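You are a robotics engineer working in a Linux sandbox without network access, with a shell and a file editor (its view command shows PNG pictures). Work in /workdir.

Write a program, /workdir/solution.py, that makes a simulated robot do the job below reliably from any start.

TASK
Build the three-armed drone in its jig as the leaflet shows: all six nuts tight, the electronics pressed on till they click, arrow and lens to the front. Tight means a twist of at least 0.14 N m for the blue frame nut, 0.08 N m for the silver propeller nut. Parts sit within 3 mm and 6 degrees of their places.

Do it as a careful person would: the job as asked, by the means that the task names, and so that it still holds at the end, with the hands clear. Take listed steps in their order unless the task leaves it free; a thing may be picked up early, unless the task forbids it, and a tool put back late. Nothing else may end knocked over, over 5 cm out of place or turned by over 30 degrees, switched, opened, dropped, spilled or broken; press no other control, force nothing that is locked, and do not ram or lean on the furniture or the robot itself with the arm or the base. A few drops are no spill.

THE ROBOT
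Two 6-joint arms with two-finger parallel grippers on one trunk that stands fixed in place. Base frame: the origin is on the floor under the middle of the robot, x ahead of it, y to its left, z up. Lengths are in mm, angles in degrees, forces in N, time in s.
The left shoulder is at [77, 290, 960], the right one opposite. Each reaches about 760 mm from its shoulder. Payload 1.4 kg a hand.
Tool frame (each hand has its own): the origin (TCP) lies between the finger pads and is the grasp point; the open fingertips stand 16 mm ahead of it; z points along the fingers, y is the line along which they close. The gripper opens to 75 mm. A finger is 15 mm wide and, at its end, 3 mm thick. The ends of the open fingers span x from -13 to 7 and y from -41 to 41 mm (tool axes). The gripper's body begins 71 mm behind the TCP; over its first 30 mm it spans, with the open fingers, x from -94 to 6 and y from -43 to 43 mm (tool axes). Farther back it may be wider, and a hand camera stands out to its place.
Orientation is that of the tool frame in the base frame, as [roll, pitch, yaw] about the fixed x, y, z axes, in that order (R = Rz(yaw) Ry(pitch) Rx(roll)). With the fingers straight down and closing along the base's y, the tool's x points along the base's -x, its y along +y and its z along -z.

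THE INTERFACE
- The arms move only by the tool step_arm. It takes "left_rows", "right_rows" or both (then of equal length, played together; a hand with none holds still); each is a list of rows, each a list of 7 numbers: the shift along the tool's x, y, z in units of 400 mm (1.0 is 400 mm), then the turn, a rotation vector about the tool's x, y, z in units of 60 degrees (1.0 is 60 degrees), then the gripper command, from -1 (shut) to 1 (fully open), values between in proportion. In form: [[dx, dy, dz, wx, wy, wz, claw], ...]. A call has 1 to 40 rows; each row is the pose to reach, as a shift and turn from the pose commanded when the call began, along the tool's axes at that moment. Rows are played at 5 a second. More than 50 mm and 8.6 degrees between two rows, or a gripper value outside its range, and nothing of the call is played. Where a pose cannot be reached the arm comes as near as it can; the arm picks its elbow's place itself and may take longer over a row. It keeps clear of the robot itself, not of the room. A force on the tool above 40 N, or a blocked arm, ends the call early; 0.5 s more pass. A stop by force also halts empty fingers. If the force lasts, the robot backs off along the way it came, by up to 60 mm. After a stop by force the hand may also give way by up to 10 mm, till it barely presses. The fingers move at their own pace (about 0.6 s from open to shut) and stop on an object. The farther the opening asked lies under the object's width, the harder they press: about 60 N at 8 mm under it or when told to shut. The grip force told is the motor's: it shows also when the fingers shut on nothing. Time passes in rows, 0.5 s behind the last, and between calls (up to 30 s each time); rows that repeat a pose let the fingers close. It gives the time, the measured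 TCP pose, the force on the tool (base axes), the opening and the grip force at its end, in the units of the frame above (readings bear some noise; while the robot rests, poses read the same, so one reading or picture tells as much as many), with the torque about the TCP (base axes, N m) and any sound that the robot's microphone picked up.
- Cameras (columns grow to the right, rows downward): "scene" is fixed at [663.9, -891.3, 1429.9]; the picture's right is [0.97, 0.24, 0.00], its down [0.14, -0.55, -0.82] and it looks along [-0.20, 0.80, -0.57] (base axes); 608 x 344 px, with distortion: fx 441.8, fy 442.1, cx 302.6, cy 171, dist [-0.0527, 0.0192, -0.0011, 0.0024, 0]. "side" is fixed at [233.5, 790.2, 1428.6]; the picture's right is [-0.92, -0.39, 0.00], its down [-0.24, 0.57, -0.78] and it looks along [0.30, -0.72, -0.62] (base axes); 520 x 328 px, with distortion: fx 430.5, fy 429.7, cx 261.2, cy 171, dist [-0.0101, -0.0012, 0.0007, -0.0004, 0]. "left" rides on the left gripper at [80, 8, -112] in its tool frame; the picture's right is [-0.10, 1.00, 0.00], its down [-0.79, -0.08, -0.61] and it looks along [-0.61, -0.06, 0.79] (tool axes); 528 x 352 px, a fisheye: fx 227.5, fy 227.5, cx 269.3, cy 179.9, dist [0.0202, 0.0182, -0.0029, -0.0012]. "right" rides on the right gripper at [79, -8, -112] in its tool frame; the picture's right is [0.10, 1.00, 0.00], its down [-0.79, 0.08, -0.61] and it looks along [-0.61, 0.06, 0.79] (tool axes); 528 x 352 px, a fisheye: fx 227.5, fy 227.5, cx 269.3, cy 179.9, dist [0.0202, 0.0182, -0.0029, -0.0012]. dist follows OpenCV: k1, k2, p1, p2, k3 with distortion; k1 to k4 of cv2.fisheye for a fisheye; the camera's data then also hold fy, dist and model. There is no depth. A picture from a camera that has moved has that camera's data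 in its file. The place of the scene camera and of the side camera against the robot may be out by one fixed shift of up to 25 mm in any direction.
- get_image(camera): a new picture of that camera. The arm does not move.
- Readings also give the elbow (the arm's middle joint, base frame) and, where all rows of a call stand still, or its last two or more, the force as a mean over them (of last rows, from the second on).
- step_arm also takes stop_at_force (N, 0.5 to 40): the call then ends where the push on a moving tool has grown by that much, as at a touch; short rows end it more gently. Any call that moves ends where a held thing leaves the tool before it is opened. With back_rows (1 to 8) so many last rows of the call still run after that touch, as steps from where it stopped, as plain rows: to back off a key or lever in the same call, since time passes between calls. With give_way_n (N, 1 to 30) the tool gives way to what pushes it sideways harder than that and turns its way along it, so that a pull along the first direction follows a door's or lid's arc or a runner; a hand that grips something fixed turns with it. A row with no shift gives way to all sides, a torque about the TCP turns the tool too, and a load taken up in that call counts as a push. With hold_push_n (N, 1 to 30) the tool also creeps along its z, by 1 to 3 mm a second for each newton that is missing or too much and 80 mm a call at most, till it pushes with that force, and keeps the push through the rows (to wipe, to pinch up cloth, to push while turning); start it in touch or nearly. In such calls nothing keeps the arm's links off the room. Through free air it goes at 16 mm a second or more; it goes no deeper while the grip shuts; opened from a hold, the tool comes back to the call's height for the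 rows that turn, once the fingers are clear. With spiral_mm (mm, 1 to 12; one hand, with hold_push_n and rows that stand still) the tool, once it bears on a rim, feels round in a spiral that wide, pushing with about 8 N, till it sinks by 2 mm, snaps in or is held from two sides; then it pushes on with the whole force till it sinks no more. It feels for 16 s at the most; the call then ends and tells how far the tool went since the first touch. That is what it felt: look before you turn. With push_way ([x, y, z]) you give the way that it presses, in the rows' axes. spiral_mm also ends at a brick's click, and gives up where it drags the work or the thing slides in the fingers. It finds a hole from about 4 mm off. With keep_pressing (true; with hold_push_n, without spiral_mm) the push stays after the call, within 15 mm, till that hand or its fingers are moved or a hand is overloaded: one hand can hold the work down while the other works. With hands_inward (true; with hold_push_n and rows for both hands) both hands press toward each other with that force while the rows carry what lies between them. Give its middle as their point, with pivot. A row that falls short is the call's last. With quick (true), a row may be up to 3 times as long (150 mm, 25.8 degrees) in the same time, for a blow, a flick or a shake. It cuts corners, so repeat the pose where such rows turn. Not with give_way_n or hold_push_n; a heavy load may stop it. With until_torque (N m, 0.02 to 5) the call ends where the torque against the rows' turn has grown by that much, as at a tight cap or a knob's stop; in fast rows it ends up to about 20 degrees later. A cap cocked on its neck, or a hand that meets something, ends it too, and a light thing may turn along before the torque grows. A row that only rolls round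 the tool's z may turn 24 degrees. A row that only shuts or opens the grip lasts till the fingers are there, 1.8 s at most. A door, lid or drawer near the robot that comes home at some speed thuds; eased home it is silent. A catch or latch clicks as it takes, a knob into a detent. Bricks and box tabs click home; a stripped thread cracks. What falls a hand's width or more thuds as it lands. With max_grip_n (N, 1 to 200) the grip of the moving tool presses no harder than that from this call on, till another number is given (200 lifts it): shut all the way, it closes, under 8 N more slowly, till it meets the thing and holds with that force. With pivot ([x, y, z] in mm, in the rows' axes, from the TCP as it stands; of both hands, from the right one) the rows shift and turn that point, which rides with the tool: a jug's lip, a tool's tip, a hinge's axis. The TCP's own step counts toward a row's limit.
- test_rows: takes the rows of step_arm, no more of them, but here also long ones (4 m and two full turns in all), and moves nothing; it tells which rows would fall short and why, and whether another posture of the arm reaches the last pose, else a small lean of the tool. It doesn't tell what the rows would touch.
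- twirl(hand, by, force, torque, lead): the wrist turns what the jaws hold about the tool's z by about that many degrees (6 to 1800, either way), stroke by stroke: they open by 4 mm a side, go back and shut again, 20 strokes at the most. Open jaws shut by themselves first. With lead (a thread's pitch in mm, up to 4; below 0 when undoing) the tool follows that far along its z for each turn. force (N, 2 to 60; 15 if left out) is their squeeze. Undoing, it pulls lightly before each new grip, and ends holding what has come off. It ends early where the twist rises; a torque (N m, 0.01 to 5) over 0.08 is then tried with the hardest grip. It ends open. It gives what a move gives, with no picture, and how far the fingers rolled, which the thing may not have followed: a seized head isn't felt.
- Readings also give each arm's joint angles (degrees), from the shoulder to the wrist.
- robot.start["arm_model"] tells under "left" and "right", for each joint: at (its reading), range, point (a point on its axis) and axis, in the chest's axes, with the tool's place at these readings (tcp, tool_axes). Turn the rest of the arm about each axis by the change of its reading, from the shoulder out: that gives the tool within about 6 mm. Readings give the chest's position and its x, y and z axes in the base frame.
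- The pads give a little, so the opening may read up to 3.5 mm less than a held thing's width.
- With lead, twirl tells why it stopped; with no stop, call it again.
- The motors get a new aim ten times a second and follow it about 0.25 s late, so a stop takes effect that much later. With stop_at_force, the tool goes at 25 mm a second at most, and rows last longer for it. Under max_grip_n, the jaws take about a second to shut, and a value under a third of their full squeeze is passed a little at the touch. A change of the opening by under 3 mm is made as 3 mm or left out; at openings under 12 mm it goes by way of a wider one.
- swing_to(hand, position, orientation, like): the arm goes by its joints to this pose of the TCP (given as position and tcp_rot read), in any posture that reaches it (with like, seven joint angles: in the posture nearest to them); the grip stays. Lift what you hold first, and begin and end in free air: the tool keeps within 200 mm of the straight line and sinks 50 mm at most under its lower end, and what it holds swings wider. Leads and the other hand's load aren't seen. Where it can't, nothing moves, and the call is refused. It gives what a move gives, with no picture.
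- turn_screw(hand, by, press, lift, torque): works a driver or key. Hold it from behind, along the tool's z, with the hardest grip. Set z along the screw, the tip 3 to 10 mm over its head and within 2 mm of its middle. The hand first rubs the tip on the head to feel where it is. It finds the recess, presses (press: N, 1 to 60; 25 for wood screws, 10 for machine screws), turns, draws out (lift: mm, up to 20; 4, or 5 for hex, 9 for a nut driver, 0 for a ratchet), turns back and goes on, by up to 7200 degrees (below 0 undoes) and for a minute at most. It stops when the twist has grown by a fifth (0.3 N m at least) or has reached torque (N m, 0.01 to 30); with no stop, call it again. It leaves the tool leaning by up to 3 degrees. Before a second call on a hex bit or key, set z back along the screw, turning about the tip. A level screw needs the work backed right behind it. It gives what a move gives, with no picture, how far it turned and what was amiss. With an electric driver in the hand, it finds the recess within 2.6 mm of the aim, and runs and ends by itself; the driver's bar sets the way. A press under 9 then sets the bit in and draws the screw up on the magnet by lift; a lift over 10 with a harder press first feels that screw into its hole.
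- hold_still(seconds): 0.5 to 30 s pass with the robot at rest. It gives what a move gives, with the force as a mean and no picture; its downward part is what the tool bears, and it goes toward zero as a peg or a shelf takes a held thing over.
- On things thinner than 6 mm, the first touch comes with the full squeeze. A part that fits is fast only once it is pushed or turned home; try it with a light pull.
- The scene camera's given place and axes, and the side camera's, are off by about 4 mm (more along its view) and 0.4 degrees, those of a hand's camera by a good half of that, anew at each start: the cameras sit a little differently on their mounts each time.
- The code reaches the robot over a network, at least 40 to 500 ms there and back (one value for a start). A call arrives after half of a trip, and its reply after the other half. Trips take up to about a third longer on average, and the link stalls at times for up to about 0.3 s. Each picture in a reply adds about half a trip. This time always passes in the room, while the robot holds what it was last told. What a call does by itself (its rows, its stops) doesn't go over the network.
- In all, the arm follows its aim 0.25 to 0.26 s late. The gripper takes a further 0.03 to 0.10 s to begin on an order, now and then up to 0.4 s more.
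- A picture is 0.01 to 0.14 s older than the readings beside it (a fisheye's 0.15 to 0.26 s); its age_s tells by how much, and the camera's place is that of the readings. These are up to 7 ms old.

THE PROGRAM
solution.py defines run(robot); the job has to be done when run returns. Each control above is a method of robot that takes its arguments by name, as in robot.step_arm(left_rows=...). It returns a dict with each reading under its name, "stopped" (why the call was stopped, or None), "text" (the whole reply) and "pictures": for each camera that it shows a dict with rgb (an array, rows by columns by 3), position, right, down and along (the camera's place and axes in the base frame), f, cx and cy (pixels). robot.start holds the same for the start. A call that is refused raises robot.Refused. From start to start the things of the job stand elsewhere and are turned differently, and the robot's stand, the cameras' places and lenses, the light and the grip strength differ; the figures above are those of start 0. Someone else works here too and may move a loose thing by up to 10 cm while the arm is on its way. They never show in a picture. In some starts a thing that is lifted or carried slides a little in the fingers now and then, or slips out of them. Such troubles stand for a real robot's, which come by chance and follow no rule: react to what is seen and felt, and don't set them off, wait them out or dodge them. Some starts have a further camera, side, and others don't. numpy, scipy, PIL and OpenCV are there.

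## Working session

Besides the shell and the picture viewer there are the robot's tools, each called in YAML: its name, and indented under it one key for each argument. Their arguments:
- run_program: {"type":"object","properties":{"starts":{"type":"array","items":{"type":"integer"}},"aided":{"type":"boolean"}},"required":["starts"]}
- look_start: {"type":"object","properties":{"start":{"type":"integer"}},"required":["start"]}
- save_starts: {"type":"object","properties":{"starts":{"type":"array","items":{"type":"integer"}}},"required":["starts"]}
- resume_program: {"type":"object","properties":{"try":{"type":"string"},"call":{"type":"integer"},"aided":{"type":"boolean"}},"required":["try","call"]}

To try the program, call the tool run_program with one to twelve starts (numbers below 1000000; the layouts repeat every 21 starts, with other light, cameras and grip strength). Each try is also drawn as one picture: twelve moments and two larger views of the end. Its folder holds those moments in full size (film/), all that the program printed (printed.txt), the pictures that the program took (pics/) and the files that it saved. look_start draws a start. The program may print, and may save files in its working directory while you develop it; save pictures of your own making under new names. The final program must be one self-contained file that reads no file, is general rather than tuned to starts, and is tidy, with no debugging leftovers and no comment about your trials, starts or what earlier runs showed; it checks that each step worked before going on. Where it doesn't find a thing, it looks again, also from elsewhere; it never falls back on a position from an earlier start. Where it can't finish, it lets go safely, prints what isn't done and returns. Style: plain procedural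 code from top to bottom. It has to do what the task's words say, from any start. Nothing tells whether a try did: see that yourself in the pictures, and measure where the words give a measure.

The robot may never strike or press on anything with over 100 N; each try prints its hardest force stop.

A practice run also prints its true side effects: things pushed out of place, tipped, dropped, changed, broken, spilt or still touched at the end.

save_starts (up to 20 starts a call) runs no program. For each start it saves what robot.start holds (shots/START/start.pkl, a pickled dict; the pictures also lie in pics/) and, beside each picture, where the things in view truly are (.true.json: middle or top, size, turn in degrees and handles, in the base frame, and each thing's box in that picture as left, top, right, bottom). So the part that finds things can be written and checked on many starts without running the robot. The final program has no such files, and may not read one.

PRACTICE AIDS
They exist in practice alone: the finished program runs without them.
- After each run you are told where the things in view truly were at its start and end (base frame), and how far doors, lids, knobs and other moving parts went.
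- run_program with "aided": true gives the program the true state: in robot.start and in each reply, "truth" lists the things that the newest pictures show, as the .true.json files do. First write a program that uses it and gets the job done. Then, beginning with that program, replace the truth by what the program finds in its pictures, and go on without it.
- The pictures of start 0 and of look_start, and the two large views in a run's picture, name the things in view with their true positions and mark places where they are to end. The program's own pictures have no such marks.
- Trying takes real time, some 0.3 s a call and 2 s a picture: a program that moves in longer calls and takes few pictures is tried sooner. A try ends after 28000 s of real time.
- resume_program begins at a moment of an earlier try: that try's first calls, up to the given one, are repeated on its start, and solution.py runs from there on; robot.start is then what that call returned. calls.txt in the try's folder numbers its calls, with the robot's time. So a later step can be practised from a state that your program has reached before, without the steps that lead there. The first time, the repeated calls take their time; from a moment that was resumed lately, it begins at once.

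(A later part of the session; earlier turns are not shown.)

```bash
cd /workdir && cat src/h_planning.py src/j_survey.py
```

```text
# ---------------------------------------------------------------- room for the hand, ways and grasps

# Where a part may be pinched: point, width, headings of the hand in the part's axes, and a handicap.
# Rough pinches let the part turn in the fingers, and serve only to bring it nearer.
ANY, SQUARE, ALONG, ACROSS, ROUGH = range(0, 360, 15), (0, 90, 180, 270), (0, 180), (90, 270), 10
PINCHES = {
    "arm": [((18, 0, 6), 14, ALONG, 0), ((42, 0, 7), 14, ALONG, 1), ((-10, 0, 6), 14, ALONG, 4), ((60, 0, 6), 14, ALONG, 3),
            ((82, 0, 19), 23.5, ANY, ROUGH)],
    "plate": [((-42, 0, 4), 60, ALONG, 0), ((-30, 0, 4), 60, ALONG, 0), ((38, 0, 3), 60, ALONG, 3), ((-70, 0, 3), 60, ALONG, 5),
              ((62, 0, 3), 60, ALONG, 5), ((38, -19, 22), 4, ANY, ROUGH)],
    "frame nut": [((0, 0, 7), 17, ANY, 0)],
    "battery": [((0, 0, 12), 28, ACROSS, 0), ((0, 0, 12), 54, ALONG, 1), ((0, 14, 12), 28, ACROSS, 3), ((0, -14, 12), 28, ACROSS, 3),
                ((0, 0, 12), 44, (60, 75, 105, 120, 240, 255, 285, 300), ROUGH), ((0, 0, 12), 60, (15, 30, 150, 165, 195, 210, 330, 345), ROUGH)],
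    "controller": [((0, 0, 10), 34, SQUARE, 0), ((0, 0, 10), 46, ANY, ROUGH)],
    "camera": [((0, 0, 13), 19, ALONG, 0), ((0, 0, 13), 26, ANY, ROUGH), ((-4.5, 0, 13), 27, ANY, ROUGH + 2)],
    "receiver": [((0, 0, 10), 18, ALONG, 0), ((0, 0, 10), 14, ACROSS, 0), ((0, 0, 10), 23, ANY, ROUGH)],
    "antenna": [((0, 0, 43), 14.6, ANY, 0), ((0, 0, 24), 3.6, ANY, 2)],
    "GPS": [((0, 0, 13), 25.4, ANY, 0)],
    "propeller": [((0, 0, 5.5), 15, ALONG, 0), ((0, 0, 5.5), 38, [a + b for a in ALONG for b in (-45, -30, -15, 15, 30, 45)], ROUGH),
                  *[((x, 0, 3.5), 22, [a + b for a in ALONG for b in (-15, 0, 15)], ROUGH + 3) for x in (-30, 30)]],
    "propeller nut": [((0, 0, 7), 16.4, ANY, 0)],
}
# Balls that hold a hand (middle in the tool's axes, radius), and four along its forearm.
BALLS = np.array([[0, 0, 0, 40], [-25, 0, -40, 55], [-44, 0, -85, 72], [-44, 0, -135, 60], [-44, 0, -175, 55], [25, 0, -120, 35],
                  [75, 0, -115, 35], *[[0, 0, 0, 55]] * 4])


def skin(form, spacing=3.0):
    """Points on the edges and the upper faces of a shape."""
    if "skin" not in form:
        count = np.ceil(np.linalg.norm(form["b"] - form["a"], axis=1) / spacing).astype(int)
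        points = [np.linspace(a, b, n + 1) for a, b, n in zip(form["a"], form["b"], count)]
        low, high = form["a"].min(0), form["a"].max(0)
        floor = np.mgrid[low[0]:high[0]:spacing, low[1]:high[1]:spacing, 0:1].reshape(3, -1).T
        rays = unit(floor - 1e5 * UP)
        far = cast([(form, np.eye(4))], 1e5 * UP, rays)[0]
        points = np.concatenate(points + [1e5 * UP + rays[far < np.inf] * far[far < np.inf, None]])
        form["skin"] = points[np.unique(np.round(points / 1.5), axis=0, return_index=True)[1]]
    return form["skin"]


def obstacles(job, *left_out):
    return np.concatenate([job["clutter"]] + [carry(at, skin(form)) for form, at in bodies(job, *left_out)])


@functools.lru_cache(maxsize=None)
def hand_solids(width, opening):
    """The half of the hand at positive y, with the room that a finger sweeps between a width and an opening."""
    a, b = width / 2, opening / 2
    waist = rect(-25, 7, a, b + 7.5)
    return [solid(waist, -11, 16, BLACK, rect(-4.5, 7, a, b + 3)), solid(rect(-78, 7, a + 2, b + 36), -71, -11, BLACK, waist),
            solid(rect(-108, 10, -1, max(50, b + 42)), -100, -64, BLACK), solid(rect(-140, -10, -1, 40), -250, -100, BLACK),
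            solid(rect(-15, 88, -1, 18), -130, -118, BLACK),
            solid(rect(-11, 11, -1, 26), -22, 2, BLACK, at=pose([80, 0, -112], [0, -37.6, 0]))]


def hand_hull(opening):
    hull = np.concatenate([np.linspace(s["v"][a], s["v"][b], 7) for s in hand_solids(0, opening) for a, b in s["edges"][:, :2]])
    return np.r_[hull, hull * [1, -1, 1]]


def room(tools, points, width, opening):
    """For each tool pose, how far the hand stays from the points, and its lowest height over the mat."""
    solids, out = hand_solids(width, opening), np.full(len(tools), 15.0)
    corners = np.concatenate([s["v"] for s in solids])
    corners = np.r_[corners, corners * [1, -1, 1]]
    lowest = (tools[:, 2, :3] @ corners.T - 4 * (corners[:, 2] < -50)).min(1) + tools[:, 2, 3]
    for k, tool in enumerate(tools):
        x, y, z = local = tool[:3, :3].T @ points.T - (tool[:3, 3] @ tool[:3, :3])[:, None]
        local[1] = np.abs(y)
        local = local[:, (z < 23) & (y < opening / 2 + 22 - 0.5 * z) & (np.abs(x) < 30 - 1.2 * z)]
        for s in solids:
            out[k] = (s["normals"] @ local - s["offsets"][:, None]).max(0).min(initial=out[k])
    return out, lowest - MAT_TOP


def grasps(kind):
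    """All ways to hold a part: the tool's pose in the part's axes, the width, a merit, and a number shared by alike ones."""
    form = SHAPES[kind]
    if "grasps" not in form:
        found, groups, period = [], {}, 360 // SYMMETRY.get(kind, 1)
        for k, (point, width, yaws, handicap) in enumerate(PINCHES[kind]):
            for yaw in yaws:
                for pitch in (*range(-50, 30, 10), *range(28, 60, 3)):
                    for depth in (2.5, 4, 5.5, 7.5):
                        tool = tool_at(point, yaw, pitch) @ pose([-1.2 - 3 * np.sin(np.radians(pitch)), 0, depth - 16])
                        name = (k, yaw % period, pitch, depth)
                        found.append(dict(tool=tool, width=width, merit=depth - 1.5 - handicap - 0.12 * abs(pitch - 5), name=name,
                                          rough=handicap >= ROUGH, group=groups.setdefault(name, len(groups))))
        form.update(grasps=found, fits={}, **{key: np.array([g[key] for g in found]) for key in ("tool", "merit", "rough", "group")})
    return form["grasps"]


def reach_rating(hand, tools, hover, least):
    """From 0 down, how near to the arm's limits tool poses are; -inf where they are beyond them or lie too flat."""
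    reach = np.minimum(ease(hand, tools), ease(hand, raised(tools, hover)))
    usable = (reach > least) & (np.abs(tools[..., 2, 1]) < 0.3) & (tools[..., 2, 2] < -0.5)
    return np.where(usable, 4 * np.log(np.clip(reach, 1, 30) / 30), -np.inf)


def room_rating(kind, grasp, at, points, extra):
    """From 0 down, how much room a grasp of a part at a pose has, with the fingers extra mm wider; -inf with none."""
    form, width, tool = SHAPES[kind], grasp["width"], at @ grasp["tool"]
    if grasp["group"] not in form["fits"]:
        form["fits"][grasp["group"]] = room(grasp["tool"][None], skin(form), width + 3, width + 3)[0][0] > 0.4
    if not form["fits"][grasp["group"]]:
        return -np.inf
    free, low = room(np.array([tool, raised(tool, 12)]), points, width, min(width + extra, 75))
    if free.min() < 0.3 or low[0] < min(carry(at, form["a"])[:, 2].min() - MAT_TOP, 0) - 0.5:
        return -np.inf
    over = points[points[:, 2] > tool[2, 3]]
    free = min(*free, *room(np.array([raised(tool, height) for height in (24, 36, 48)]), over, width, min(width + extra, 75))[0] - 1.5, 6)
    return 6 * np.log((free + 0.6) / 6.6) if free >= 0.3 else -np.inf


def best_carry(hand, kind, start, goal, points, exact=True, floor=-60.0):
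    """The best alike grasps to take a part at one pose and to put it at another: (rating, taking, putting) or None."""
    every, form, best = grasps(kind), SHAPES[kind], None
    reach = [reach_rating(hand, start @ form["tool"], 0, 3), reach_rating(hand, goal @ form["tool"], 25, 8 if exact else 3)]
    hopes = np.full((3, form["group"].max() + 1), -np.inf)
    for row, values in zip(hopes, (*reach, np.where(form["rough"] & exact, -np.inf, form["merit"]))):
        np.maximum.at(row, form["group"], values)
    for group in np.argsort(-hopes.sum(0)):
        if hopes[:, group].sum() <= floor:
            break
        rating, chosen = hopes[:, group].sum(), []
        for side, (at, extra) in enumerate(((start, 12), (goal, 7))):
            top, members = (floor - rating + hopes[side, group], None), np.flatnonzero(form["group"] == group)
            for k in members[np.argsort(-reach[side][members], kind="stable")]:
                if reach[side][k] > top[0]:
                    value = reach[side][k] + room_rating(kind, every[k], at, points, extra)
                    top = (value, every[k]) if value > top[0] else top
            if top[1] is None:
                break
            rating += top[0] - hopes[side, group]
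            chosen.append(top[1])
        if len(chosen) == 2:
            floor, best = rating, (rating, *chosen)
    return best


def best_way(kind, start, goals, points, exact=True, floor=-60.0):
    """The best carry by either hand to one of some goals: (rating, taking, putting, hand, goal) or None."""
    best = None
    for hand in HANDS:
        for goal in goals:
            found = best_carry(hand, kind, start, goal, points, exact, floor)
            floor, best = (found[0], (*found, hand, goal)) if found else (floor, best)
    return best


def promise(kind, at, points, exact, stages):
    """For poses on the mat (places x headings), how well a hand could carry a part between them and a given pose."""
    every, form, best = grasps(kind), SHAPES[kind], np.full(stages.shape[:2], -np.inf)
    for hand in HANDS:
        hopes = reach_rating(hand, at @ form["tool"], 25 * exact, 8 if exact else 3) + np.where(form["rough"] & exact, -np.inf, form["merit"])
        tried = set()
        for k in np.argsort(-hopes)[:np.isfinite(hopes).sum()]:
            name = every[k]["name"][:3]
            if len(tried) < 6 and name not in tried:
                rating = hopes[k] + room_rating(kind, every[k], at, points, 7 if exact else 12)
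                if rating > -np.inf:
                    tried.add(name)
                    best = np.maximum(best, rating + reach_rating(hand, stages @ every[k]["tool"], 0, 10))
    turns = SYMMETRY.get(kind, 1)
    return np.tile(best.reshape(len(best), turns, -1).max(1), turns)


def best_stage(job, part, goals):
    """The carry to a free place on the mat from where a part best goes on to a goal, and the rating of going on."""
    kind, points = part["kind"], obstacles(job, part)
    body, heights = skin(SHAPES[kind])[::2] * [1, 1, 0], height_map(job, part)
    places = carry(job["jig"], level_grid(MAT_HALF - 15)[::10, ::10].reshape(-1, 3) + [*MAT_MIDDLE, -1])
    turns = np.array([pose(turn=[0, 0, heading(job["jig"]) + yaw]) @ pose(-body.mean(0)) for yaw in range(0, 360, 15)])
    stages = np.array([pose(place) for place in places])[:, None] @ turns
    free = np.zeros(stages.shape[:2])
    for k, turn in enumerate(turns):
        spots = places[:, None] + carry(turn, body)
        on_mat = (np.abs(carry(inverse(job["jig"]), spots)[..., :2] - MAT_MIDDLE) < MAT_HALF + 8).all((1, 2))
        free[:, k] = np.where(on_mat & (heights[map_cells(spots)].max(1) <= MAT_TOP), 0, -np.inf)
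    handy = -45 - np.linalg.norm(stages[..., :2, 3] - [380, 0], axis=-1) / 20
    onward = np.max([handy] + [promise(kind, goal, points, True, stages) for goal in goals[::2]], 0)
    hopes = free + promise(kind, part["at"], points, False, stages) + onward - np.linalg.norm(stages[..., :2, 3] - goals[0][:2, 3], axis=-1) / 150
    best = (-np.inf, None, None)
    for _ in range(10):
        cell = np.unravel_index(hopes.argmax(), hopes.shape)
        first = best_way(kind, part["at"], [stages[cell]], points, False) if hopes[cell] > -np.inf else None
        if first:
            second = (best_way(kind, stages[cell], goals[::2], points) or [handy[cell]])[0]
            best = (first[0] / 2 + second, first, second) if first[0] / 2 + second > best[0] else best
        hopes[np.linalg.norm(places - places[cell[0]], axis=1) < 45] -= 3
    return best[1:]


def height_map(job, *left_out):
    """The greatest height within about 14 mm of each place of a 4 mm grid."""
    heights, points = np.full((300, 400), MAT_TOP, np.float32), obstacles(job, *left_out)
    np.maximum.at(heights, map_cells(points), points[:, 2])
    return cv2.dilate(heights, cv2.getStructuringElement(cv2.MORPH_ELLIPSE, (9, 9)))


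def map_cells(points):
    return tuple(np.clip((points[..., k] + shift) / 4, 0, last).astype(int) for k, shift, last in ((0, 100, 299), (1, 800, 399)))


def above(hand, at, height):
    """A pose raised, and drawn in or tilted where it would else come nearer to the arm's limits."""
    inward, across = unit((SHOULDER[hand] - at[:3, 3]) * [1, 1, 0]), np.cross(UP, unit((SHOULDER[hand] - at[:3, 3]) * [1, 1, 0]))
    changes = np.mgrid[0:150:2, -30:31:2].reshape(2, -1).T
    ways = np.tile(np.eye(4), (len(changes), 1, 1))
    ways[:, :3, :3] = Rotation.from_rotvec(changes[:, 1:] * across, degrees=True).as_matrix() @ at[:3, :3]
    ways[:, :3, 3] = at[:3, 3] + height * UP + changes[:, :1] * inward
    lack = np.maximum(min(ease(hand, at), 8) - 0.1 - ease(hand, ways), 0)
    return ways[np.argmin(100 * lack + np.abs(changes) @ [1, 3])]


def travel(job, hand, goal, opening=None):
    """Takes a hand up, over everything that is known, and down to a pose."""
    start, part, heights = wish(job, hand), job[hand]["held"], height_map(job)
    hull = hand_hull(round(max(job[hand]["width"], opening or 0)))
    hull = np.r_[hull, carry(part["grip"], skin(SHAPES[part["kind"]])[::3])] if part else hull
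    for level in np.arange(min(start[2, 3], goal[2, 3]), 1000, 10):
        ends = [above(hand, at, max(level - at[2, 3], 0)) for at in (start, goal)]
        a, b = (joints_for(hand, at)[0] for at in ends)
        count = int(max(np.linalg.norm(gap(*ends)[:3]) / 28, np.linalg.norm(gap(*ends)[3:]) / 6, np.abs(b - a).max() / 6)) + 2
        way = [tool_for(hand, q) for q in np.linspace(a, b, count)]
        points = np.array([carry(at, hull) for at in way])
        if (points[..., 2] - heights[map_cells(points)]).min() > 10:
            break
    rise = line(start, ends[0], 12) + [ends[0]] if np.linalg.norm(gap(start, ends[0])[:3]) > 3 else []
    fall = [ends[1]] + line(ends[1], goal, 12) if np.linalg.norm(gap(goal, ends[1])[:3]) > 3 else []
    return move(job, hand, rise + ([] if opening is None else [opening]) + way[1:] + fall + [goal])


def park(job, hand):
    side = np.sign(SHOULDER[hand][1])
    home = tool_at([290, 420 * side, 960], 25 * side, 15)
    if np.linalg.norm(gap(home, wish(job, hand))[:3]) > 30:
        travel(job, hand, home)


def other(hand):
    return HANDS[hand == "left"]


def limb(hand, tools):
    """Middles of the balls that hold a hand and its forearm, for tool poses."""
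    swing, lift, elbow = np.radians(joints_for(hand, tools)[0].T[:3, :, None])
    out = np.cos(swing) * [1, 0, 0] + np.sin(swing) * [0, 1, 0]
    upper, fore = (np.sin(a) * out + np.cos(a) * UP for a in (lift, lift + elbow - np.radians(BEND)))
    forearm = (SHOULDER[hand] + 20 * out + UPPER * upper)[:, None] + np.linspace(0, FORE, 4)[:, None] * fore[:, None]
    return np.concatenate([tools[:, None, :3, 3] + BALLS[:-4, :3] @ tools[:, :3, :3].swapaxes(1, 2), forearm], 1)


def apart(hand, tools, beside):
    """How far an arm stays, at each of some tool poses, from the other one at all of its poses beside."""
    far = np.linalg.norm(limb(hand, tools)[:, None, :, None] - limb(other(hand), beside)[None, :, None], axis=-1)
    return (far - BALLS[:, 3] - BALLS[:, 3:]).min((1, 2, 3))


def best_watch(job, hand, part, tool):
    """The pose from which the other hand's camera best tells how far a part lies from the camera of a hand at a pose."""
    form, at, watcher = SHAPES[part["kind"]], tool @ part["grip"], other(hand)
    point, mount, fingers = at[:3, 3] + 5 * UP, job[watcher]["mount"], finger_shape(75)
    view, turns, sights = dict(job[watcher]["lens"], at=mount), [], []
    for slant, turn, pitch in itertools.product((38, 50, 62), range(-80, 81, 20), range(0, 50, 10)):
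        lined, ray = tool_at([0, 0, 0], turn, pitch), tool_at([0, 0, 0], 0, slant)[:3, 2]
        rays = (ray + np.r_[0.2 * np.eye(3), -0.2 * np.eye(3)]) @ lined[:3, :3]
        if in_picture(view, project(view, mount[:3, 3] + 100 * rays), 8).all() and (cast([(fingers, np.eye(4))], mount[:3, 3], rays)[1] < 0).all():
            turns.append(lined @ pose(-mount[:3, 3])), sights.append(ray)
    tools = np.array([pose(point, [0, 0, yaw]) @ pose(-far * ray) @ lined for far in (190, 230, 280, 340)
                      for yaw in range(0, 360, 12) for lined, ray in zip(turns, sights)])
    tools = tools[(ease(watcher, tools) > 12) & (tools[:, 2, 3] > MAT_TOP + 30)]
    beside = np.array([tool, above(hand, tool, 60)])
    swept = np.concatenate([carry(over @ part["grip"], skin(form)[::25]) for over in beside])
    free = np.minimum(apart(watcher, tools, beside), np.min(
        np.linalg.norm(limb(watcher, tools)[:, :3, None] - swept, axis=-1) - BALLS[:3, 3:], (1, 2)))
    tools, best = tools[np.argsort(-free)[:np.sum(free > 20)]], (0, None)
    heights, hull, tried = height_map(job), hand_hull(75), set()
    others, ray = bodies(job, near=point), unit(point - (tool @ job[hand]["mount"])[:3, 3])
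    for watch in tools:
        eye, points = tuple(carry(watch, mount[:3, 3]).round()), carry(watch, hull)
        if eye not in tried and (points[:, 2] - heights[map_cells(points)]).min() > 15:
            tried.add(eye)
            view.update(at=watch @ mount, near=[(finger_shape(part["width"]), tool @ pose([x, 0, 2])) for x in (-2, 2)])
            edges = outline(view, form, at, others, most=120)
            points = carry(at, edges["local"])
            rates = edge_rates(view, points, edges["normal"]) @ ray * np.exp(-0.5 * (np.linalg.norm(points - point, axis=1) / 60) ** 2)
            worth = np.sum(edges["trust"] * np.tanh(np.linalg.norm(edges["step"], axis=1) / 40) * np.abs(rates) ** 1.3)
            best = (worth, watch) if worth > best[0] else best
    return best[1]

# ---------------------------------------------------------------- looking round

def begin(robot):
    """The job's record: the hands, the model of their errors, and the parts found so far."""
    job = dict(robot=robot, clicked=False, jig=None, parts=[], lost=[], clutter=np.zeros((0, 3)), model=np.r_[0, 0, 0, ERRORS, ERRORS],
               doubt=np.diag(np.r_[30, 30, 8, ERRORS_SPREAD, ERRORS_SPREAD] ** 2), left={}, right={})
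    take_readings(job, robot.start)
    for hand in HANDS:
        picture = robot.start["pictures"][hand]
        job[hand].update(aim=job[hand]["read"], opening=75.0, held=None, mount=find_mount(job, hand, picture), lens=make_view(picture))
        level = tool_at(SHOULDER[hand] + [390, 0, -110])
        learn(job, lambda model: (level, true_pose(job, hand, level, model)), np.diag([2, 2, 1, 1e4, 1e4, 1e4]))
    return job


def bearing(hand, point):
    return np.degrees(np.arctan2(point[1] - SHOULDER[hand][1], point[0] - SHOULDER[hand][0]))


def nearer_hand(point):
    return HANDS[bool(point[1] < 0)]


def look_at(job, hand, point, distance=270, twist=0, pitch=-5):
    """Takes a hand to where its camera shows a point clear of the fingers, about as asked, and takes a picture."""
    asked = [(d, slant, t, p) for d in range(distance, 560, 25) for slant in (10, 18, 25) for t in (twist, twist / 2, 0)
             for p in range(-20, 46, 5)]
    asked.sort(key=lambda a: (a[0] - distance) / 4 + abs(a[1] - 14) + abs(a[2] - twist) + abs(a[3] - pitch))
    for d, slant, t, p in asked:
        at = tool_at(point, bearing(hand, point) + t, p) @ pose(
            [d * np.sin(np.radians(slant)) - 80, 0, 112 - d * np.cos(np.radians(slant))])
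        if at[2, 3] > MAT_TOP + 115 and ease(hand, at) > 10:
            break
    park(job, other(hand))
    travel(job, hand, at, 75)
    return snap(job, hand)


def set_jig(job, at):
    seat = dict(base=dict(at=at), place=(0, 0, 0), yaw=0)
    job.update(jig=at, parts=[dict(kind="lower plate", state="fitted", at=at, seat=seat, play=[1.5, 1.5, 0.3, 0.6, 0.6, 1.2])])


def spot_jig(job, point):
    """Looks at a point; tells the jig's likeliest pose in that picture and the share of its edges found there."""
    stand = merged([(SHAPES["jig"], np.eye(4)), (SHAPES["lower plate"], np.eye(4))])
    view, best = look_at(job, nearer_hand(point), [*point, MAT_TOP], 320), (0, None)
    mask_out(view, view["near"])
    for score, at in search([view], stand, np.eye(4), pose([*point, MAT_TOP + 1]), (250, 250), range(0, 360, 8), 2):
        for turn in (0, 180):
            at = at @ pose(turn=[0, 0, turn])
            share = fit([view], stand, slide(view, stand, at, 36, rolls=(-5, -2.5, 0, 2.5, 5)), [12, 12, 12, 5, 5, 5],
                        reaches=(8, 6, 4, 3, 2, 1.5), pivot=view["tool"][:3, 3], prior=at)[1]
            say("jig?", score, share, at[:3, 3], heading(at))  #DBG
            best = (share, at) if share > best[0] else best
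    return best


def find_jig(job):
    """Looks for the jig from several places. Tells whether it was found."""
    for point in ([450, 60], [450, -60], [430, 300], [430, -300], [600, 150], [600, -150], [280, 100], [280, -100]):
        share, at = spot_jig(job, point)
        if share > 0.6 and np.linalg.norm(at[:2, 3] - point) > 100:
            share, at = spot_jig(job, at[:2, 3])
        if share > 0.7:
            job["model"][:3] = at[0, 3], at[1, 3], heading(at)
            set_jig(job, at)
            return True
    return False


def survey(job, spots=((-70, 170), (-330, -165, 0, 165, 330)), **more):
    """Pictures of the whole mat and its surroundings."""
    points = [carry(job["jig"], [x, y, 0]) for k, y in enumerate(spots[1]) for x in spots[0][::(-1) ** k]]
    views = []
    for hand in HANDS:
        for point in points:
            if nearer_hand(point) == hand:
                views.append(look_at(job, hand, point, **more))
                sight(job, views[-1:])
    return views


def calibrate(job):
    """Learns the jig's place and the arms' errors from pictures of the jig, taken in different postures."""
    views = []
    for hand in HANDS:
        for k, (distance, twist, pitch) in enumerate(((270, 0, 0), (240, 75, -5), (240, -75, -5), (240, 0, 40))):
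            views.append(look_at(job, hand, carry(job["jig"], [20, 0, 0]), distance, twist, pitch))
            sight(job, views[-1:], wide=k < 3)
            set_jig(job, jig_pose(job["model"]))
    job["doubt"][:3], job["doubt"][:, :3] = 0, 0
    for view in views:
        if view["seen"] is not None:
            place_view(job, view, job["jig"] @ view["seen"])
    return [view for view in views if view["seen"] is not None]


def table_area(job):
    return job["jig"] @ pose([52, 0, -1]), (240, 430)


def find_clutter(job, views):
    """Notes where wood lies on the mat that is not the jig: the plate's rest."""
    area = job["jig"] @ pose([*MAT_MIDDLE, 7])
    wood = cv2.morphologyEx(colour_map(views, "wood", area, MAT_HALF - 8), cv2.MORPH_OPEN, np.ones((2, 2)))
    job["clutter"] = carry(area, level_grid(MAT_HALF - 8)[wood > 0.5])


def look_for(job, point, **more):
    """Looks for the missing parts round a point, from one place and then from others."""
    views = []
    for twist in (0, 50, -50):
        if any(missing(job, kind) for kind in KIT):
            views.append(look_at(job, nearer_hand(point), [*point[:2], MAT_TOP], twist=twist, **more))
            sight(job, views[-1:])
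            find_parts(job, views, pose([*point[:2], MAT_TOP]), (160, 160))


def locate(job, kind):
    """Looks for lost parts where they were last, and everywhere, until a loose part of a kind is known."""
    while job["lost"]:
        look_for(job, job["lost"].pop(), distance=240)
    for spots, twist in ((((-70, 170), (-330, -165, 0, 165, 330)), 30), (((-120, 40, 200), (-370, -220, -70, 70, 220, 370)), -30)):
        if not loose(job, kind):
            find_parts(job, survey(job, spots, distance=230, twist=twist), *table_area(job))
    if not loose(job, kind):
        raise Setback(f"no loose {kind} is to be seen")


def loose(job, kind):
    return [part for part in job["parts"] if part["kind"] == kind and part["state"] == "loose"]
```

```bash
cd /workdir && cat src/i_handling.py
```

```text
# ---------------------------------------------------------------- taking and putting parts

LEAD_IN = np.array([0.7, 0.5, -1.0, 0.5, 0.5, 0.7])


def refit_held(job, views, part):
    """Corrects a held part's pose in the fingers, also where it has slid. Only a second view tells its distance well."""
    form, tool, axes = SHAPES[part["kind"]], views[0]["tool"], views[0]["at"][:3, :3]
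    others, prior, pinch = bodies(job, near=tool[:3, 3]), tool @ part["grip"], carry(tool, [1, 0, 11])
    at, share = fit(views[:1], form, prior, [0.5, 0.5, 0.1, 1, 0.3, 0.3], others, (3, 2, 1.5), pinch, prior, axes)
    if share < 0.9 * part["share"]:
        for pitch, turns, gain in ((0, [0.5, 1.5, 0.5], 0.06), (0, [5, 10, 3], 0.15), (-10, [5, 10, 3], 0.15), (10, [5, 10, 3], 0.15)):
            start = slide(views[0], form, about(pinch, turn=pitch * tool[:3, 1]) @ prior, 11, others)
            slid, more = fit(views[:1], form, start, [1.2, 0.7, 1.2, *turns], others, (5, 4, 3, 2, 1.5), pinch, prior, tool[:3, :3])
            if more > share + gain:
                at, share = slid, more
                say("    slid", gap(inverse(tool) @ at, inverse(tool) @ prior), share)  #DBG
    part["share"] = min(max(share, 0.55), 0.95 * part["share"] + 0.05 * share)
    if len(views) > 1:
        ray, best, views[1]["near"] = unit(pinch - views[0]["at"][:3, 3]), (0, at), views[1]["near"][:1] + views[0]["near"]
        for shift in (0, -2, 2, -4, 4):
            trial, _ = fit(views, form, pose(shift * ray) @ at, [0.4, 0.4, 2, 0.7, 0.5, 0.5], others, (3, 2, 1.5), pinch, at, axes)
            good, count = (m[0, 0] for m in adjust([(views[1], [])], [(form, trial, [freedom(pinch, np.zeros(6))])], others, (1.5,)))
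            score = good * count / (count + 15) - 0.01 * abs(shift)
            best = (score, trial) if score > best[0] else best
        say("    depth", best[0], count, (best[1] - at)[:3, 3] @ ray)  #DBG
        at = best[1] if best[0] > 0.15 else at
    part["grip"] = inverse(tool) @ at
    say("    held", gap(part["grip"], inverse(tool) @ prior), share)  #DBG


def tip_height(tool):
    return carry(tool, [[7, 0, 15], [-5, 0, 15]])[:, 2].min()


def descend(job, hand, at, height=16.0, lead=0.0, **options):
    """Comes down slowly onto a pose; with a lead, each joint turns the same way at the end, whatever its friction."""
    way = line(above(hand, at, height), at, 2.5)
    for k, share in enumerate(lead * np.clip(1 - np.arange(len(way)) / 5, 0, 1)):
        way[k] = tool_for(hand, joints_for(hand, way[k])[0] + share * LEAD_IN)
    return move(job, hand, line(wish(job, hand), way[0], 12) + way + [at], **options)


def ground_under(job, at):
    on_mat = (np.abs(carry(inverse(job["jig"]), at[:3, 3])[:2] - MAT_MIDDLE) < MAT_HALF).all()
    return MAT_TOP if on_mat else MAT_TOP - 2


def reach_round(job, hand, part, grasp):
    """Brings the open fingers round a part, touching the mat once for its height. Gives the last view."""
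    trim, drop, ground = np.array([0, 0, -2.5]), None, ground_under(job, part["at"])
    flat = carry(part["at"], SHAPES[part["kind"]]["a"])[:, 2].min() < MAT_TOP + 2.5 and lean(part["at"]) < 2.5
    if flat:
        ground = carry(part["at"], SHAPES[part["kind"]]["a"])[:, 2].min()
    hover = 14
    for attempt in range(7):
        goal = part["at"] @ grasp["tool"]
        clear = tip_height(goal) - ground
        touch = not hover and flat and clear < (12 if drop is None else 2)
        descend(job, hand, pose(np.r_[trim[:2], -clear - 10] if touch else trim) @ above(hand, goal, hover), 26 if touch else 16)
        view = snap(job, hand)
        drop = ground - tip_height(view["tool"]) if touch else drop
        if abs(drop or 0) > 7:
            raise Setback(f"the fingers stop on something beside the {part['kind']}")
        place_view(job, view, raised(view["tool"], drop or 0))
        part["share"] = refit(job, part, [view], [3, 3, 0.1, 0.5, 0.5, 2] if flat else [3, 3, 2, 1, 1, 2], 6)
        miss = gap(above(hand, part["at"] @ grasp["tool"], hover), view["tool"])[:3]
        say("  miss", miss, part["share"], drop, clear)  #DBG
        if part["share"] < 0.3:
            raise Setback(f"the {part['kind']} is not where it was")
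        off = np.abs([miss @ np.cross(view["tool"][:3, 1], UP), miss @ view["tool"][:3, 1], miss[2] * (clear >= 2)])
        if not hover and (off < np.array([1.5, 1.8, 1.0]) + 0.25 * attempt).all():
            return view
        trim = trim + (np.r_[0.6 * miss[:2], -drop] if touch else 0.6 * miss)
        hover *= off[1] > 4
    raise Setback(f"the fingers do not get round the {part['kind']}")


def take(job, hand, part, grasp, alike):
    """Picks a part up with a grasp, and from then on counts it as held with an alike one."""
    arm, before = job[hand], part["at"]
    park(job, other(hand))
    travel(job, hand, above(hand, part["at"] @ grasp["tool"], 45), min(grasp["width"] + 14, 75))
    share = refit(job, part, [observe(job, hand)], [6, 6, 1.5, 1, 1, 5], 14)
    say("take", part["kind"], hand, grasp["name"], share, gap(part["at"], before), part["at"][:3, 3])  #DBG
    truth(job, part["at"][:3, 3])  #DBG
    if share < 0.45 or np.linalg.norm(gap(part["at"], before)[:2]) > 12:
        raise Setback(f"the {part['kind']} is not where it was")
    seen = inverse(reach_round(job, hand, part, grasp)["tool"]) @ part["at"] @ grasp["tool"]
    move(job, hand, [0, 0], max_grip_n=200)
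    say("  width", arm["width"], gap(seen, np.eye(4)))  #DBG
    if not (0.3 if grasp["rough"] else 0.9) * grasp["width"] - 3 < arm["width"] < grasp["width"] + 3:
        raise Setback(f"the fingers did not close on the {part['kind']}")
    grip = pose(seen[:3, 3] * [1, 0, 1], turn_of(seen) * [0, 1, 0]) @ inverse(alike["tool"])
    part.update(state="held", grip=grip, width=arm["width"])
    arm["held"] = part
    slide_to(job, hand, above(hand, true_pose(job, hand), 20), 5)
    if not grasp["rough"]:
        refit_held(job, [snap(job, hand)], part)


def let_go(job, hand, state):
    arm, part = job[hand], job[hand]["held"]
    part.update(state=state, at=true_pose(job, hand) @ part["grip"])
    arm["held"] = None
    back_off(job, hand)


def back_off(job, hand):
    """Stops bearing on anything, opens the fingers a little and raises them."""
    at, opening = true_pose(job, hand), min(job[hand]["width"] + 9 * (job[hand]["opening"] == 0), 75)
    move(job, hand, [at, at, opening, opening], max_grip_n=200)
    slide_to(job, hand, above(hand, at, 35), 5)


def put_down(job, hand, stage):
    """Sets the held part down on the mat, and notes that it has to be found anew."""
    part = job[hand]["held"]
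    at = stage @ inverse(part["grip"])
    travel(job, hand, above(hand, at, 16))
    descend(job, hand, raised(at, -9), 20)
    say("  put down", gap(true_pose(job, hand), at), job[hand]["force"])  #DBG
    let_go(job, hand, "loose")
    forget(job, part, stage[:3, 3])


def look_both(job, hand):
    """Pictures of a hand's camera and of the other one, fitted to the jig, the drone and what the hand holds."""
    views, part = [snap(job, hand), snap(job, other(hand))], job[hand]["held"]
    if sight(job, views) < 0.45 and sight(job, views, True) < 0.45:
        raise Setback("the drone does not look as it should")
    if part:
        refit_held(job, views, part)
    say("    drone", gap(inverse(job["jig"]) @ job["parts"][0]["at"], np.eye(4)))  #DBG
    return views


def misfit(job, hand, seat, slant=np.eye(4)):
    """Shift and turn that would bring the held part onto its seat, as the cameras show both, and the part's place."""
    part = job[hand]["held"]
    at = look_both(job, hand)[0]["tool"] @ part["grip"]
    miss = offset(part["kind"], at, slant @ raised(goal_of(seat), seat["rest"]))
    say("  misfit", job["robot"].n, miss, "F", job[hand]["force"], "lag", gap(job[hand]["read"], job[hand]["aim"])[:3], "at", carry(inverse(job["jig"]), at[:3, 3]))  #DBG
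    return miss, at[:3, 3]


def line_up(job, hand, seat, slant=np.eye(4)):
    """Holds the part right over its seat, with the other hand watching. Gives the wish that would seat it."""
    height, part = seat["entry"] + 4.5, job[hand]["held"]
    at = raised(slant @ goal_of(seat) @ inverse(part["grip"]), seat["rest"] + height - 2.5)
    travel(job, hand, above(hand, at, 22))
    watch = best_watch(job, hand, part, raised(at, -2))
    if watch is not None:
        travel(job, other(hand), watch, 75)
        say("  watch", watch[:3, 3], gap(true_pose(job, other(hand)), watch))  #DBG
    for gain in (1.0, 0.7, 0.5):
        descend(job, hand, at, 20, 1)
        miss, place = misfit(job, hand, seat, slant)
        miss[2] += height
        at = about(place, gain * miss[:3], gain * miss[3:]) @ wish(job, hand)
        if np.linalg.norm(miss[:2]) < 1.5 and np.abs(miss[2:]).max() < 1.5:
            break
    return raised(at, -height)


def onto_peg(job, hand, seat):
    """Lowers the held part onto its peg, hop by hop where it stays on the tip. Gives the last misfit."""
    home, entry, entered = line_up(job, hand, seat), seat["entry"], False
    for hop in range(6):
        if not entered:
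            descend(job, hand, raised(home, entry - 4.5), 25, 1)
            miss, place = misfit(job, hand, seat)
        if entered or miss[2] > 2.2 - entry:
            if entered:
                slide_to(job, hand, raised(home, 12), 2.5)
            slide_to(job, hand, raised(home, -3.5), 2.5, 1)
            miss, place = misfit(job, hand, seat)
            entered = miss[2] > 12 - entry
        if is_down(seat, miss) or seat["clicks"] and hop > 1 and np.linalg.norm(miss[:2]) < 0.8:
            break
        home = about(place, (0.7 - 0.05 * hop) * miss[:3] * [1, 1, 0], 0.7 * miss[3:] * UP) @ home
    return miss


def into_pocket(job, hand, seat, choice):
    """Dips a corner of the held part into its pocket, pushes it into the pocket's corner and levels it. Gives the misfit."""
    part, goal, (a, b), ways = job[hand]["held"], raised(goal_of(seat), seat["rest"]), POCKETS[seat["kind"]][2:], []
    points = obstacles(job)
    for x, y in itertools.product((1, -1), repeat=2):
        corner, way, turn = carry(goal, [x * a, y * b, 0]), goal[:3, :3] @ [x, y, 0], goal[:3, :3] @ np.degrees([-y / b, x / a, 0])
        tool = raised(about(corner, -1.7 * way, turn) @ goal @ inverse(part["grip"]), seat["entry"] - 2)
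        free = min(*room(tool[None], points, part["width"], part["width"])[0], 5) + reach_rating(hand, tool, 25, 3)
        ways.append((free, corner, way, turn))
    _, corner, way, turn = sorted(ways, key=lambda entry: -entry[0])[choice % 3]
    say("  corner", [round(w[0], 1) for w in ways], way)  #DBG
    descend(job, hand, raised(line_up(job, hand, seat, about(corner, -1.7 * way, turn)), seat["entry"] - 5), 25, 1)
    at, shares = true_pose(job, hand), [*np.linspace(0, 1, 8), 1]
    move(job, hand, [pushed(hand, at, corner, 2.2 * share * way - 1.2 * UP) for share in shares])
    at = true_pose(job, hand)
    move(job, hand, [pushed(hand, about(corner, turn=-share * turn) @ at, corner, (2 - 1.5 * share) * way - (1 + 3 * share) * UP)
                     for share in shares])
    return misfit(job, hand, seat)[0]


def is_down(seat, miss):
    return miss[2] > -min(3.5, 0.5 * seat["entry"]) and np.linalg.norm(miss[:2]) < 3


def insert(job, hand, seat):
    """Brings the held part down on its seat, and presses it home if it has to click."""
    for attempt in range(5 if seat["kind"] in POCKETS else 3):
        miss = into_pocket(job, hand, seat, attempt) if seat["kind"] in POCKETS else onto_peg(job, hand, seat)
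        if seat["clicks"] and (is_down(seat, miss) or np.linalg.norm(miss[:2]) < 1.2):
            press(job, hand, seat)
            if job["clicked"]:
                return
            miss = misfit(job, hand, seat)[0]
        if is_down(seat, miss):
            return
    raise Setback(f"the {seat['kind']} does not go onto its seat")


# ---------------------------------------------------------------- pressing parts home

def pinch_at(point, yaw, pitch):
    return tool_at(point, yaw, pitch) @ pose([-1.2 - 3 * np.sin(np.radians(pitch)), 0, 4 - 16])


def hold_down(job, hand):
    """Takes hold of a motor and bears on it, so that a push on the nose does not tip the drone."""
    points, beside = obstacles(job), true_pose(job, other(hand))[None]
    motors = [carry(part["at"], [82, 0, 18]) for part in job["built"] if part["kind"] == "arm"]
    tools = np.array([pinch_at(motor, bearing(hand, motor) + yaw, pitch)
                      for motor in motors for yaw in range(-105, 106, 15) for pitch in range(-10, 51, 10)])
    free = np.minimum(apart(hand, tools, beside), apart(hand, raised(tools, 40), beside))
    rating = reach_rating(hand, tools, 40, 8) + np.minimum(free, 50) / 5 + 5 * -tools[:, 2, 2]
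    for k in np.argsort(-rating)[:np.isfinite(rating).sum()]:
        if room(np.array([raised(tools[k], height) for height in (0, 15, 30)]), points, 27, 40)[0].min() > 1.5:
            say("  hold", k // 105, free[k], rating[k])  #DBG
            travel(job, hand, above(hand, tools[k], 40), 40)
            descend(job, hand, raised(tools[k], -2), 30)
            move(job, hand, [0, 0], max_grip_n=200)
            at = true_pose(job, hand)
            if 18 < job[hand]["width"] < 28:
                move(job, hand, [pushed(hand, at, motors[k * len(motors) // len(tools)], -force * UP) for force in (*range(2, 13, 2), 12)])
            state(job, hand, "  holding")  #DBG
            return


def press(job, hand, seat):
    """Pushes straight down on a seat, harder and harder, until there is a click."""
    point, nose = goal_of(seat)[:3, 3], seat["place"][0] < -55
    if nose:
        hold_down(job, other(hand))
    at, force, played = true_pose(job, hand), 2, True
    while played and force < 30 and not job["clicked"]:
        played = move(job, hand, [pushed(hand, at, point, -(force + more) * UP) for more in (1, 2, 3, 3)])
        force += 3
        say("  press", force, gap(true_pose(job, hand), at), job[hand]["force"])  #DBG
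    move(job, hand, [pushed(hand, at, point, -less * UP) for less in (*range(force * played, 2, -3), 2, 2)])
    say("  unloaded", gap(true_pose(job, hand), at), job[hand]["force"])  #DBG
    if nose and job[other(hand)]["opening"] == 0:
        back_off(job, other(hand))


def press_on_top(job, seat):
    """Presses a part that rests on its seat with the tips of shut fingers. Gives the hand that did it."""
    part, ways = seat["part"], []
    top, points = carry(part["at"], [0, 0, SHAPES[part["kind"]]["a"][:, 2].max()]), obstacles(job, part)
    for hand in HANDS:
        tools = np.array([tool_at(top, bearing(hand, top) + yaw, pitch) @ pose([-1 - 6 * np.tanh(pitch / 8), 0, -15])
                          for yaw in (0, -30, 30, -60, 60) for pitch in range(0, 51, 10)])
        rating = reach_rating(hand, tools, 30, 8) + np.minimum(room(tools, points, 0, 0)[0], 5) + 10 * -tools[:, 2, 2]
        ways.append((rating.max(), hand, tools[rating.argmax()]))
    _, hand, tool = max(ways, key=lambda entry: entry[0])
    say("TOP PRESS", hand)  #DBG
    park(job, other(hand))
    travel(job, hand, above(hand, tool, 30), 0)
    descend(job, hand, raised(tool, 8), 20, 1)
    miss = gap(tool, observe(job, hand)["tool"])[:3] * [1, 1, 0]
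    descend(job, hand, pose(miss - 5 * UP) @ tool, 28, 1)
    press(job, hand, seat)
    slide_to(job, hand, above(hand, true_pose(job, hand), 35), 5)
    return hand


# ---------------------------------------------------------------- tightening nuts

def best_stroke(job, part, place):
    """The hand and the tool poses, 5 degrees apart, of the longest clockwise stroke round a nut."""
    level = [dict(p, at=goal_of(p["seat"])) if p["kind"] == "plate" else p for p in job["parts"] if p is not part]
    points, best = obstacles(dict(job, parts=level)), (-np.inf, None, None)
    points = points[np.linalg.norm(points - place, axis=1) < 220]
    for hand in HANDS:
        for pitch in range(0, 56, 5):
            tools = np.array([pinch_at(place + 8.5 * UP, bearing(hand, place) + yaw, pitch) for yaw in range(150, -151, -5)])
            usable = np.minimum(ease(hand, tools), ease(hand, raised(tools, 12)) + 4) > 10
            usable[usable] = np.min(room(tools[usable], points, 15, 27), 0) > 1.5
            for first, last in np.flatnonzero(np.diff(np.r_[0, usable, 0])).reshape(-1, 2):
                count = min(last - first, 39)
                first = np.clip(11, first, last - count)
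                if count > 5 and count - pitch / 5 > best[0]:
                    best = (count - pitch / 5, hand, tools[first:first + count])
    return best[1:]


def tighten(job, seat, part):
    """Runs a nut down stroke by stroke, and slowly at the end, until it stands against the twist asked for."""
    place = goal_of(seat)[:3, 3]
    hand, stroke = best_stroke(job, part, place)
    if hand is None:
        raise Setback(f"no room to turn the {part['kind']}")
    say("stroke", hand, len(stroke) * 5, lean(stroke[0] @ pose(turn=[0, 180, 0])))  #DBG
    park(job, other(hand))
    travel(job, hand, above(hand, stroke[0], 30), 27)
    view = observe(job, hand)
    stroke = pose(goal_of(seat)[:3, 3] - place - gap(view["tool"], true_pose(job, hand))[:3] / 2) @ stroke
    marks = np.linspace(0, len(stroke) - 1, len(stroke) // 4 + 2).round().astype(int)
    descend(job, hand, raised(stroke[0], -1), 25)
    say("  at nut", gap(true_pose(job, hand), stroke[0]))  #DBG
    arm, turned, k, twists, played = job[hand], 0, 0, [0], True
    while min(twists[-2:]) < seat["twist"]:
        if k >= len(stroke) - 2:
            move(job, hand, [27, *stroke[marks[-2::-1]]], quick=True)
            k = 0
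        if played and max(twists[-2:]) < 0.5 * seat["twist"]:
            played = move(job, hand, [0] * int(k == 0) + list(stroke[marks[marks > k]]), quick=True, max_grip_n=seat["squeeze"],
                          until_torque=0.6 * seat["twist"])
        else:
            played = move(job, hand, [0] * int(k == 0) + list(stroke[k + 1:k + 3]), max_grip_n=seat["squeeze"])
        reached = max(np.argmin([np.linalg.norm(gap(at, wish(job, hand))[3:]) for at in stroke]), k + 1)
        turned, k = turned + 5 * (reached - k), reached
        twists.append(arm["torque"][2])
        say("  stroke", turned, k, "w", arm["width"], "T", arm["torque"], "F", arm["force"], gap(true_pose(job, hand), stroke[k]))  #DBG
        if arm["width"] < 10 or turned > 14 * 360:
            raise Setback(f"the {part['kind']} does not get tight")
    back_off(job, hand)
    return hand
```

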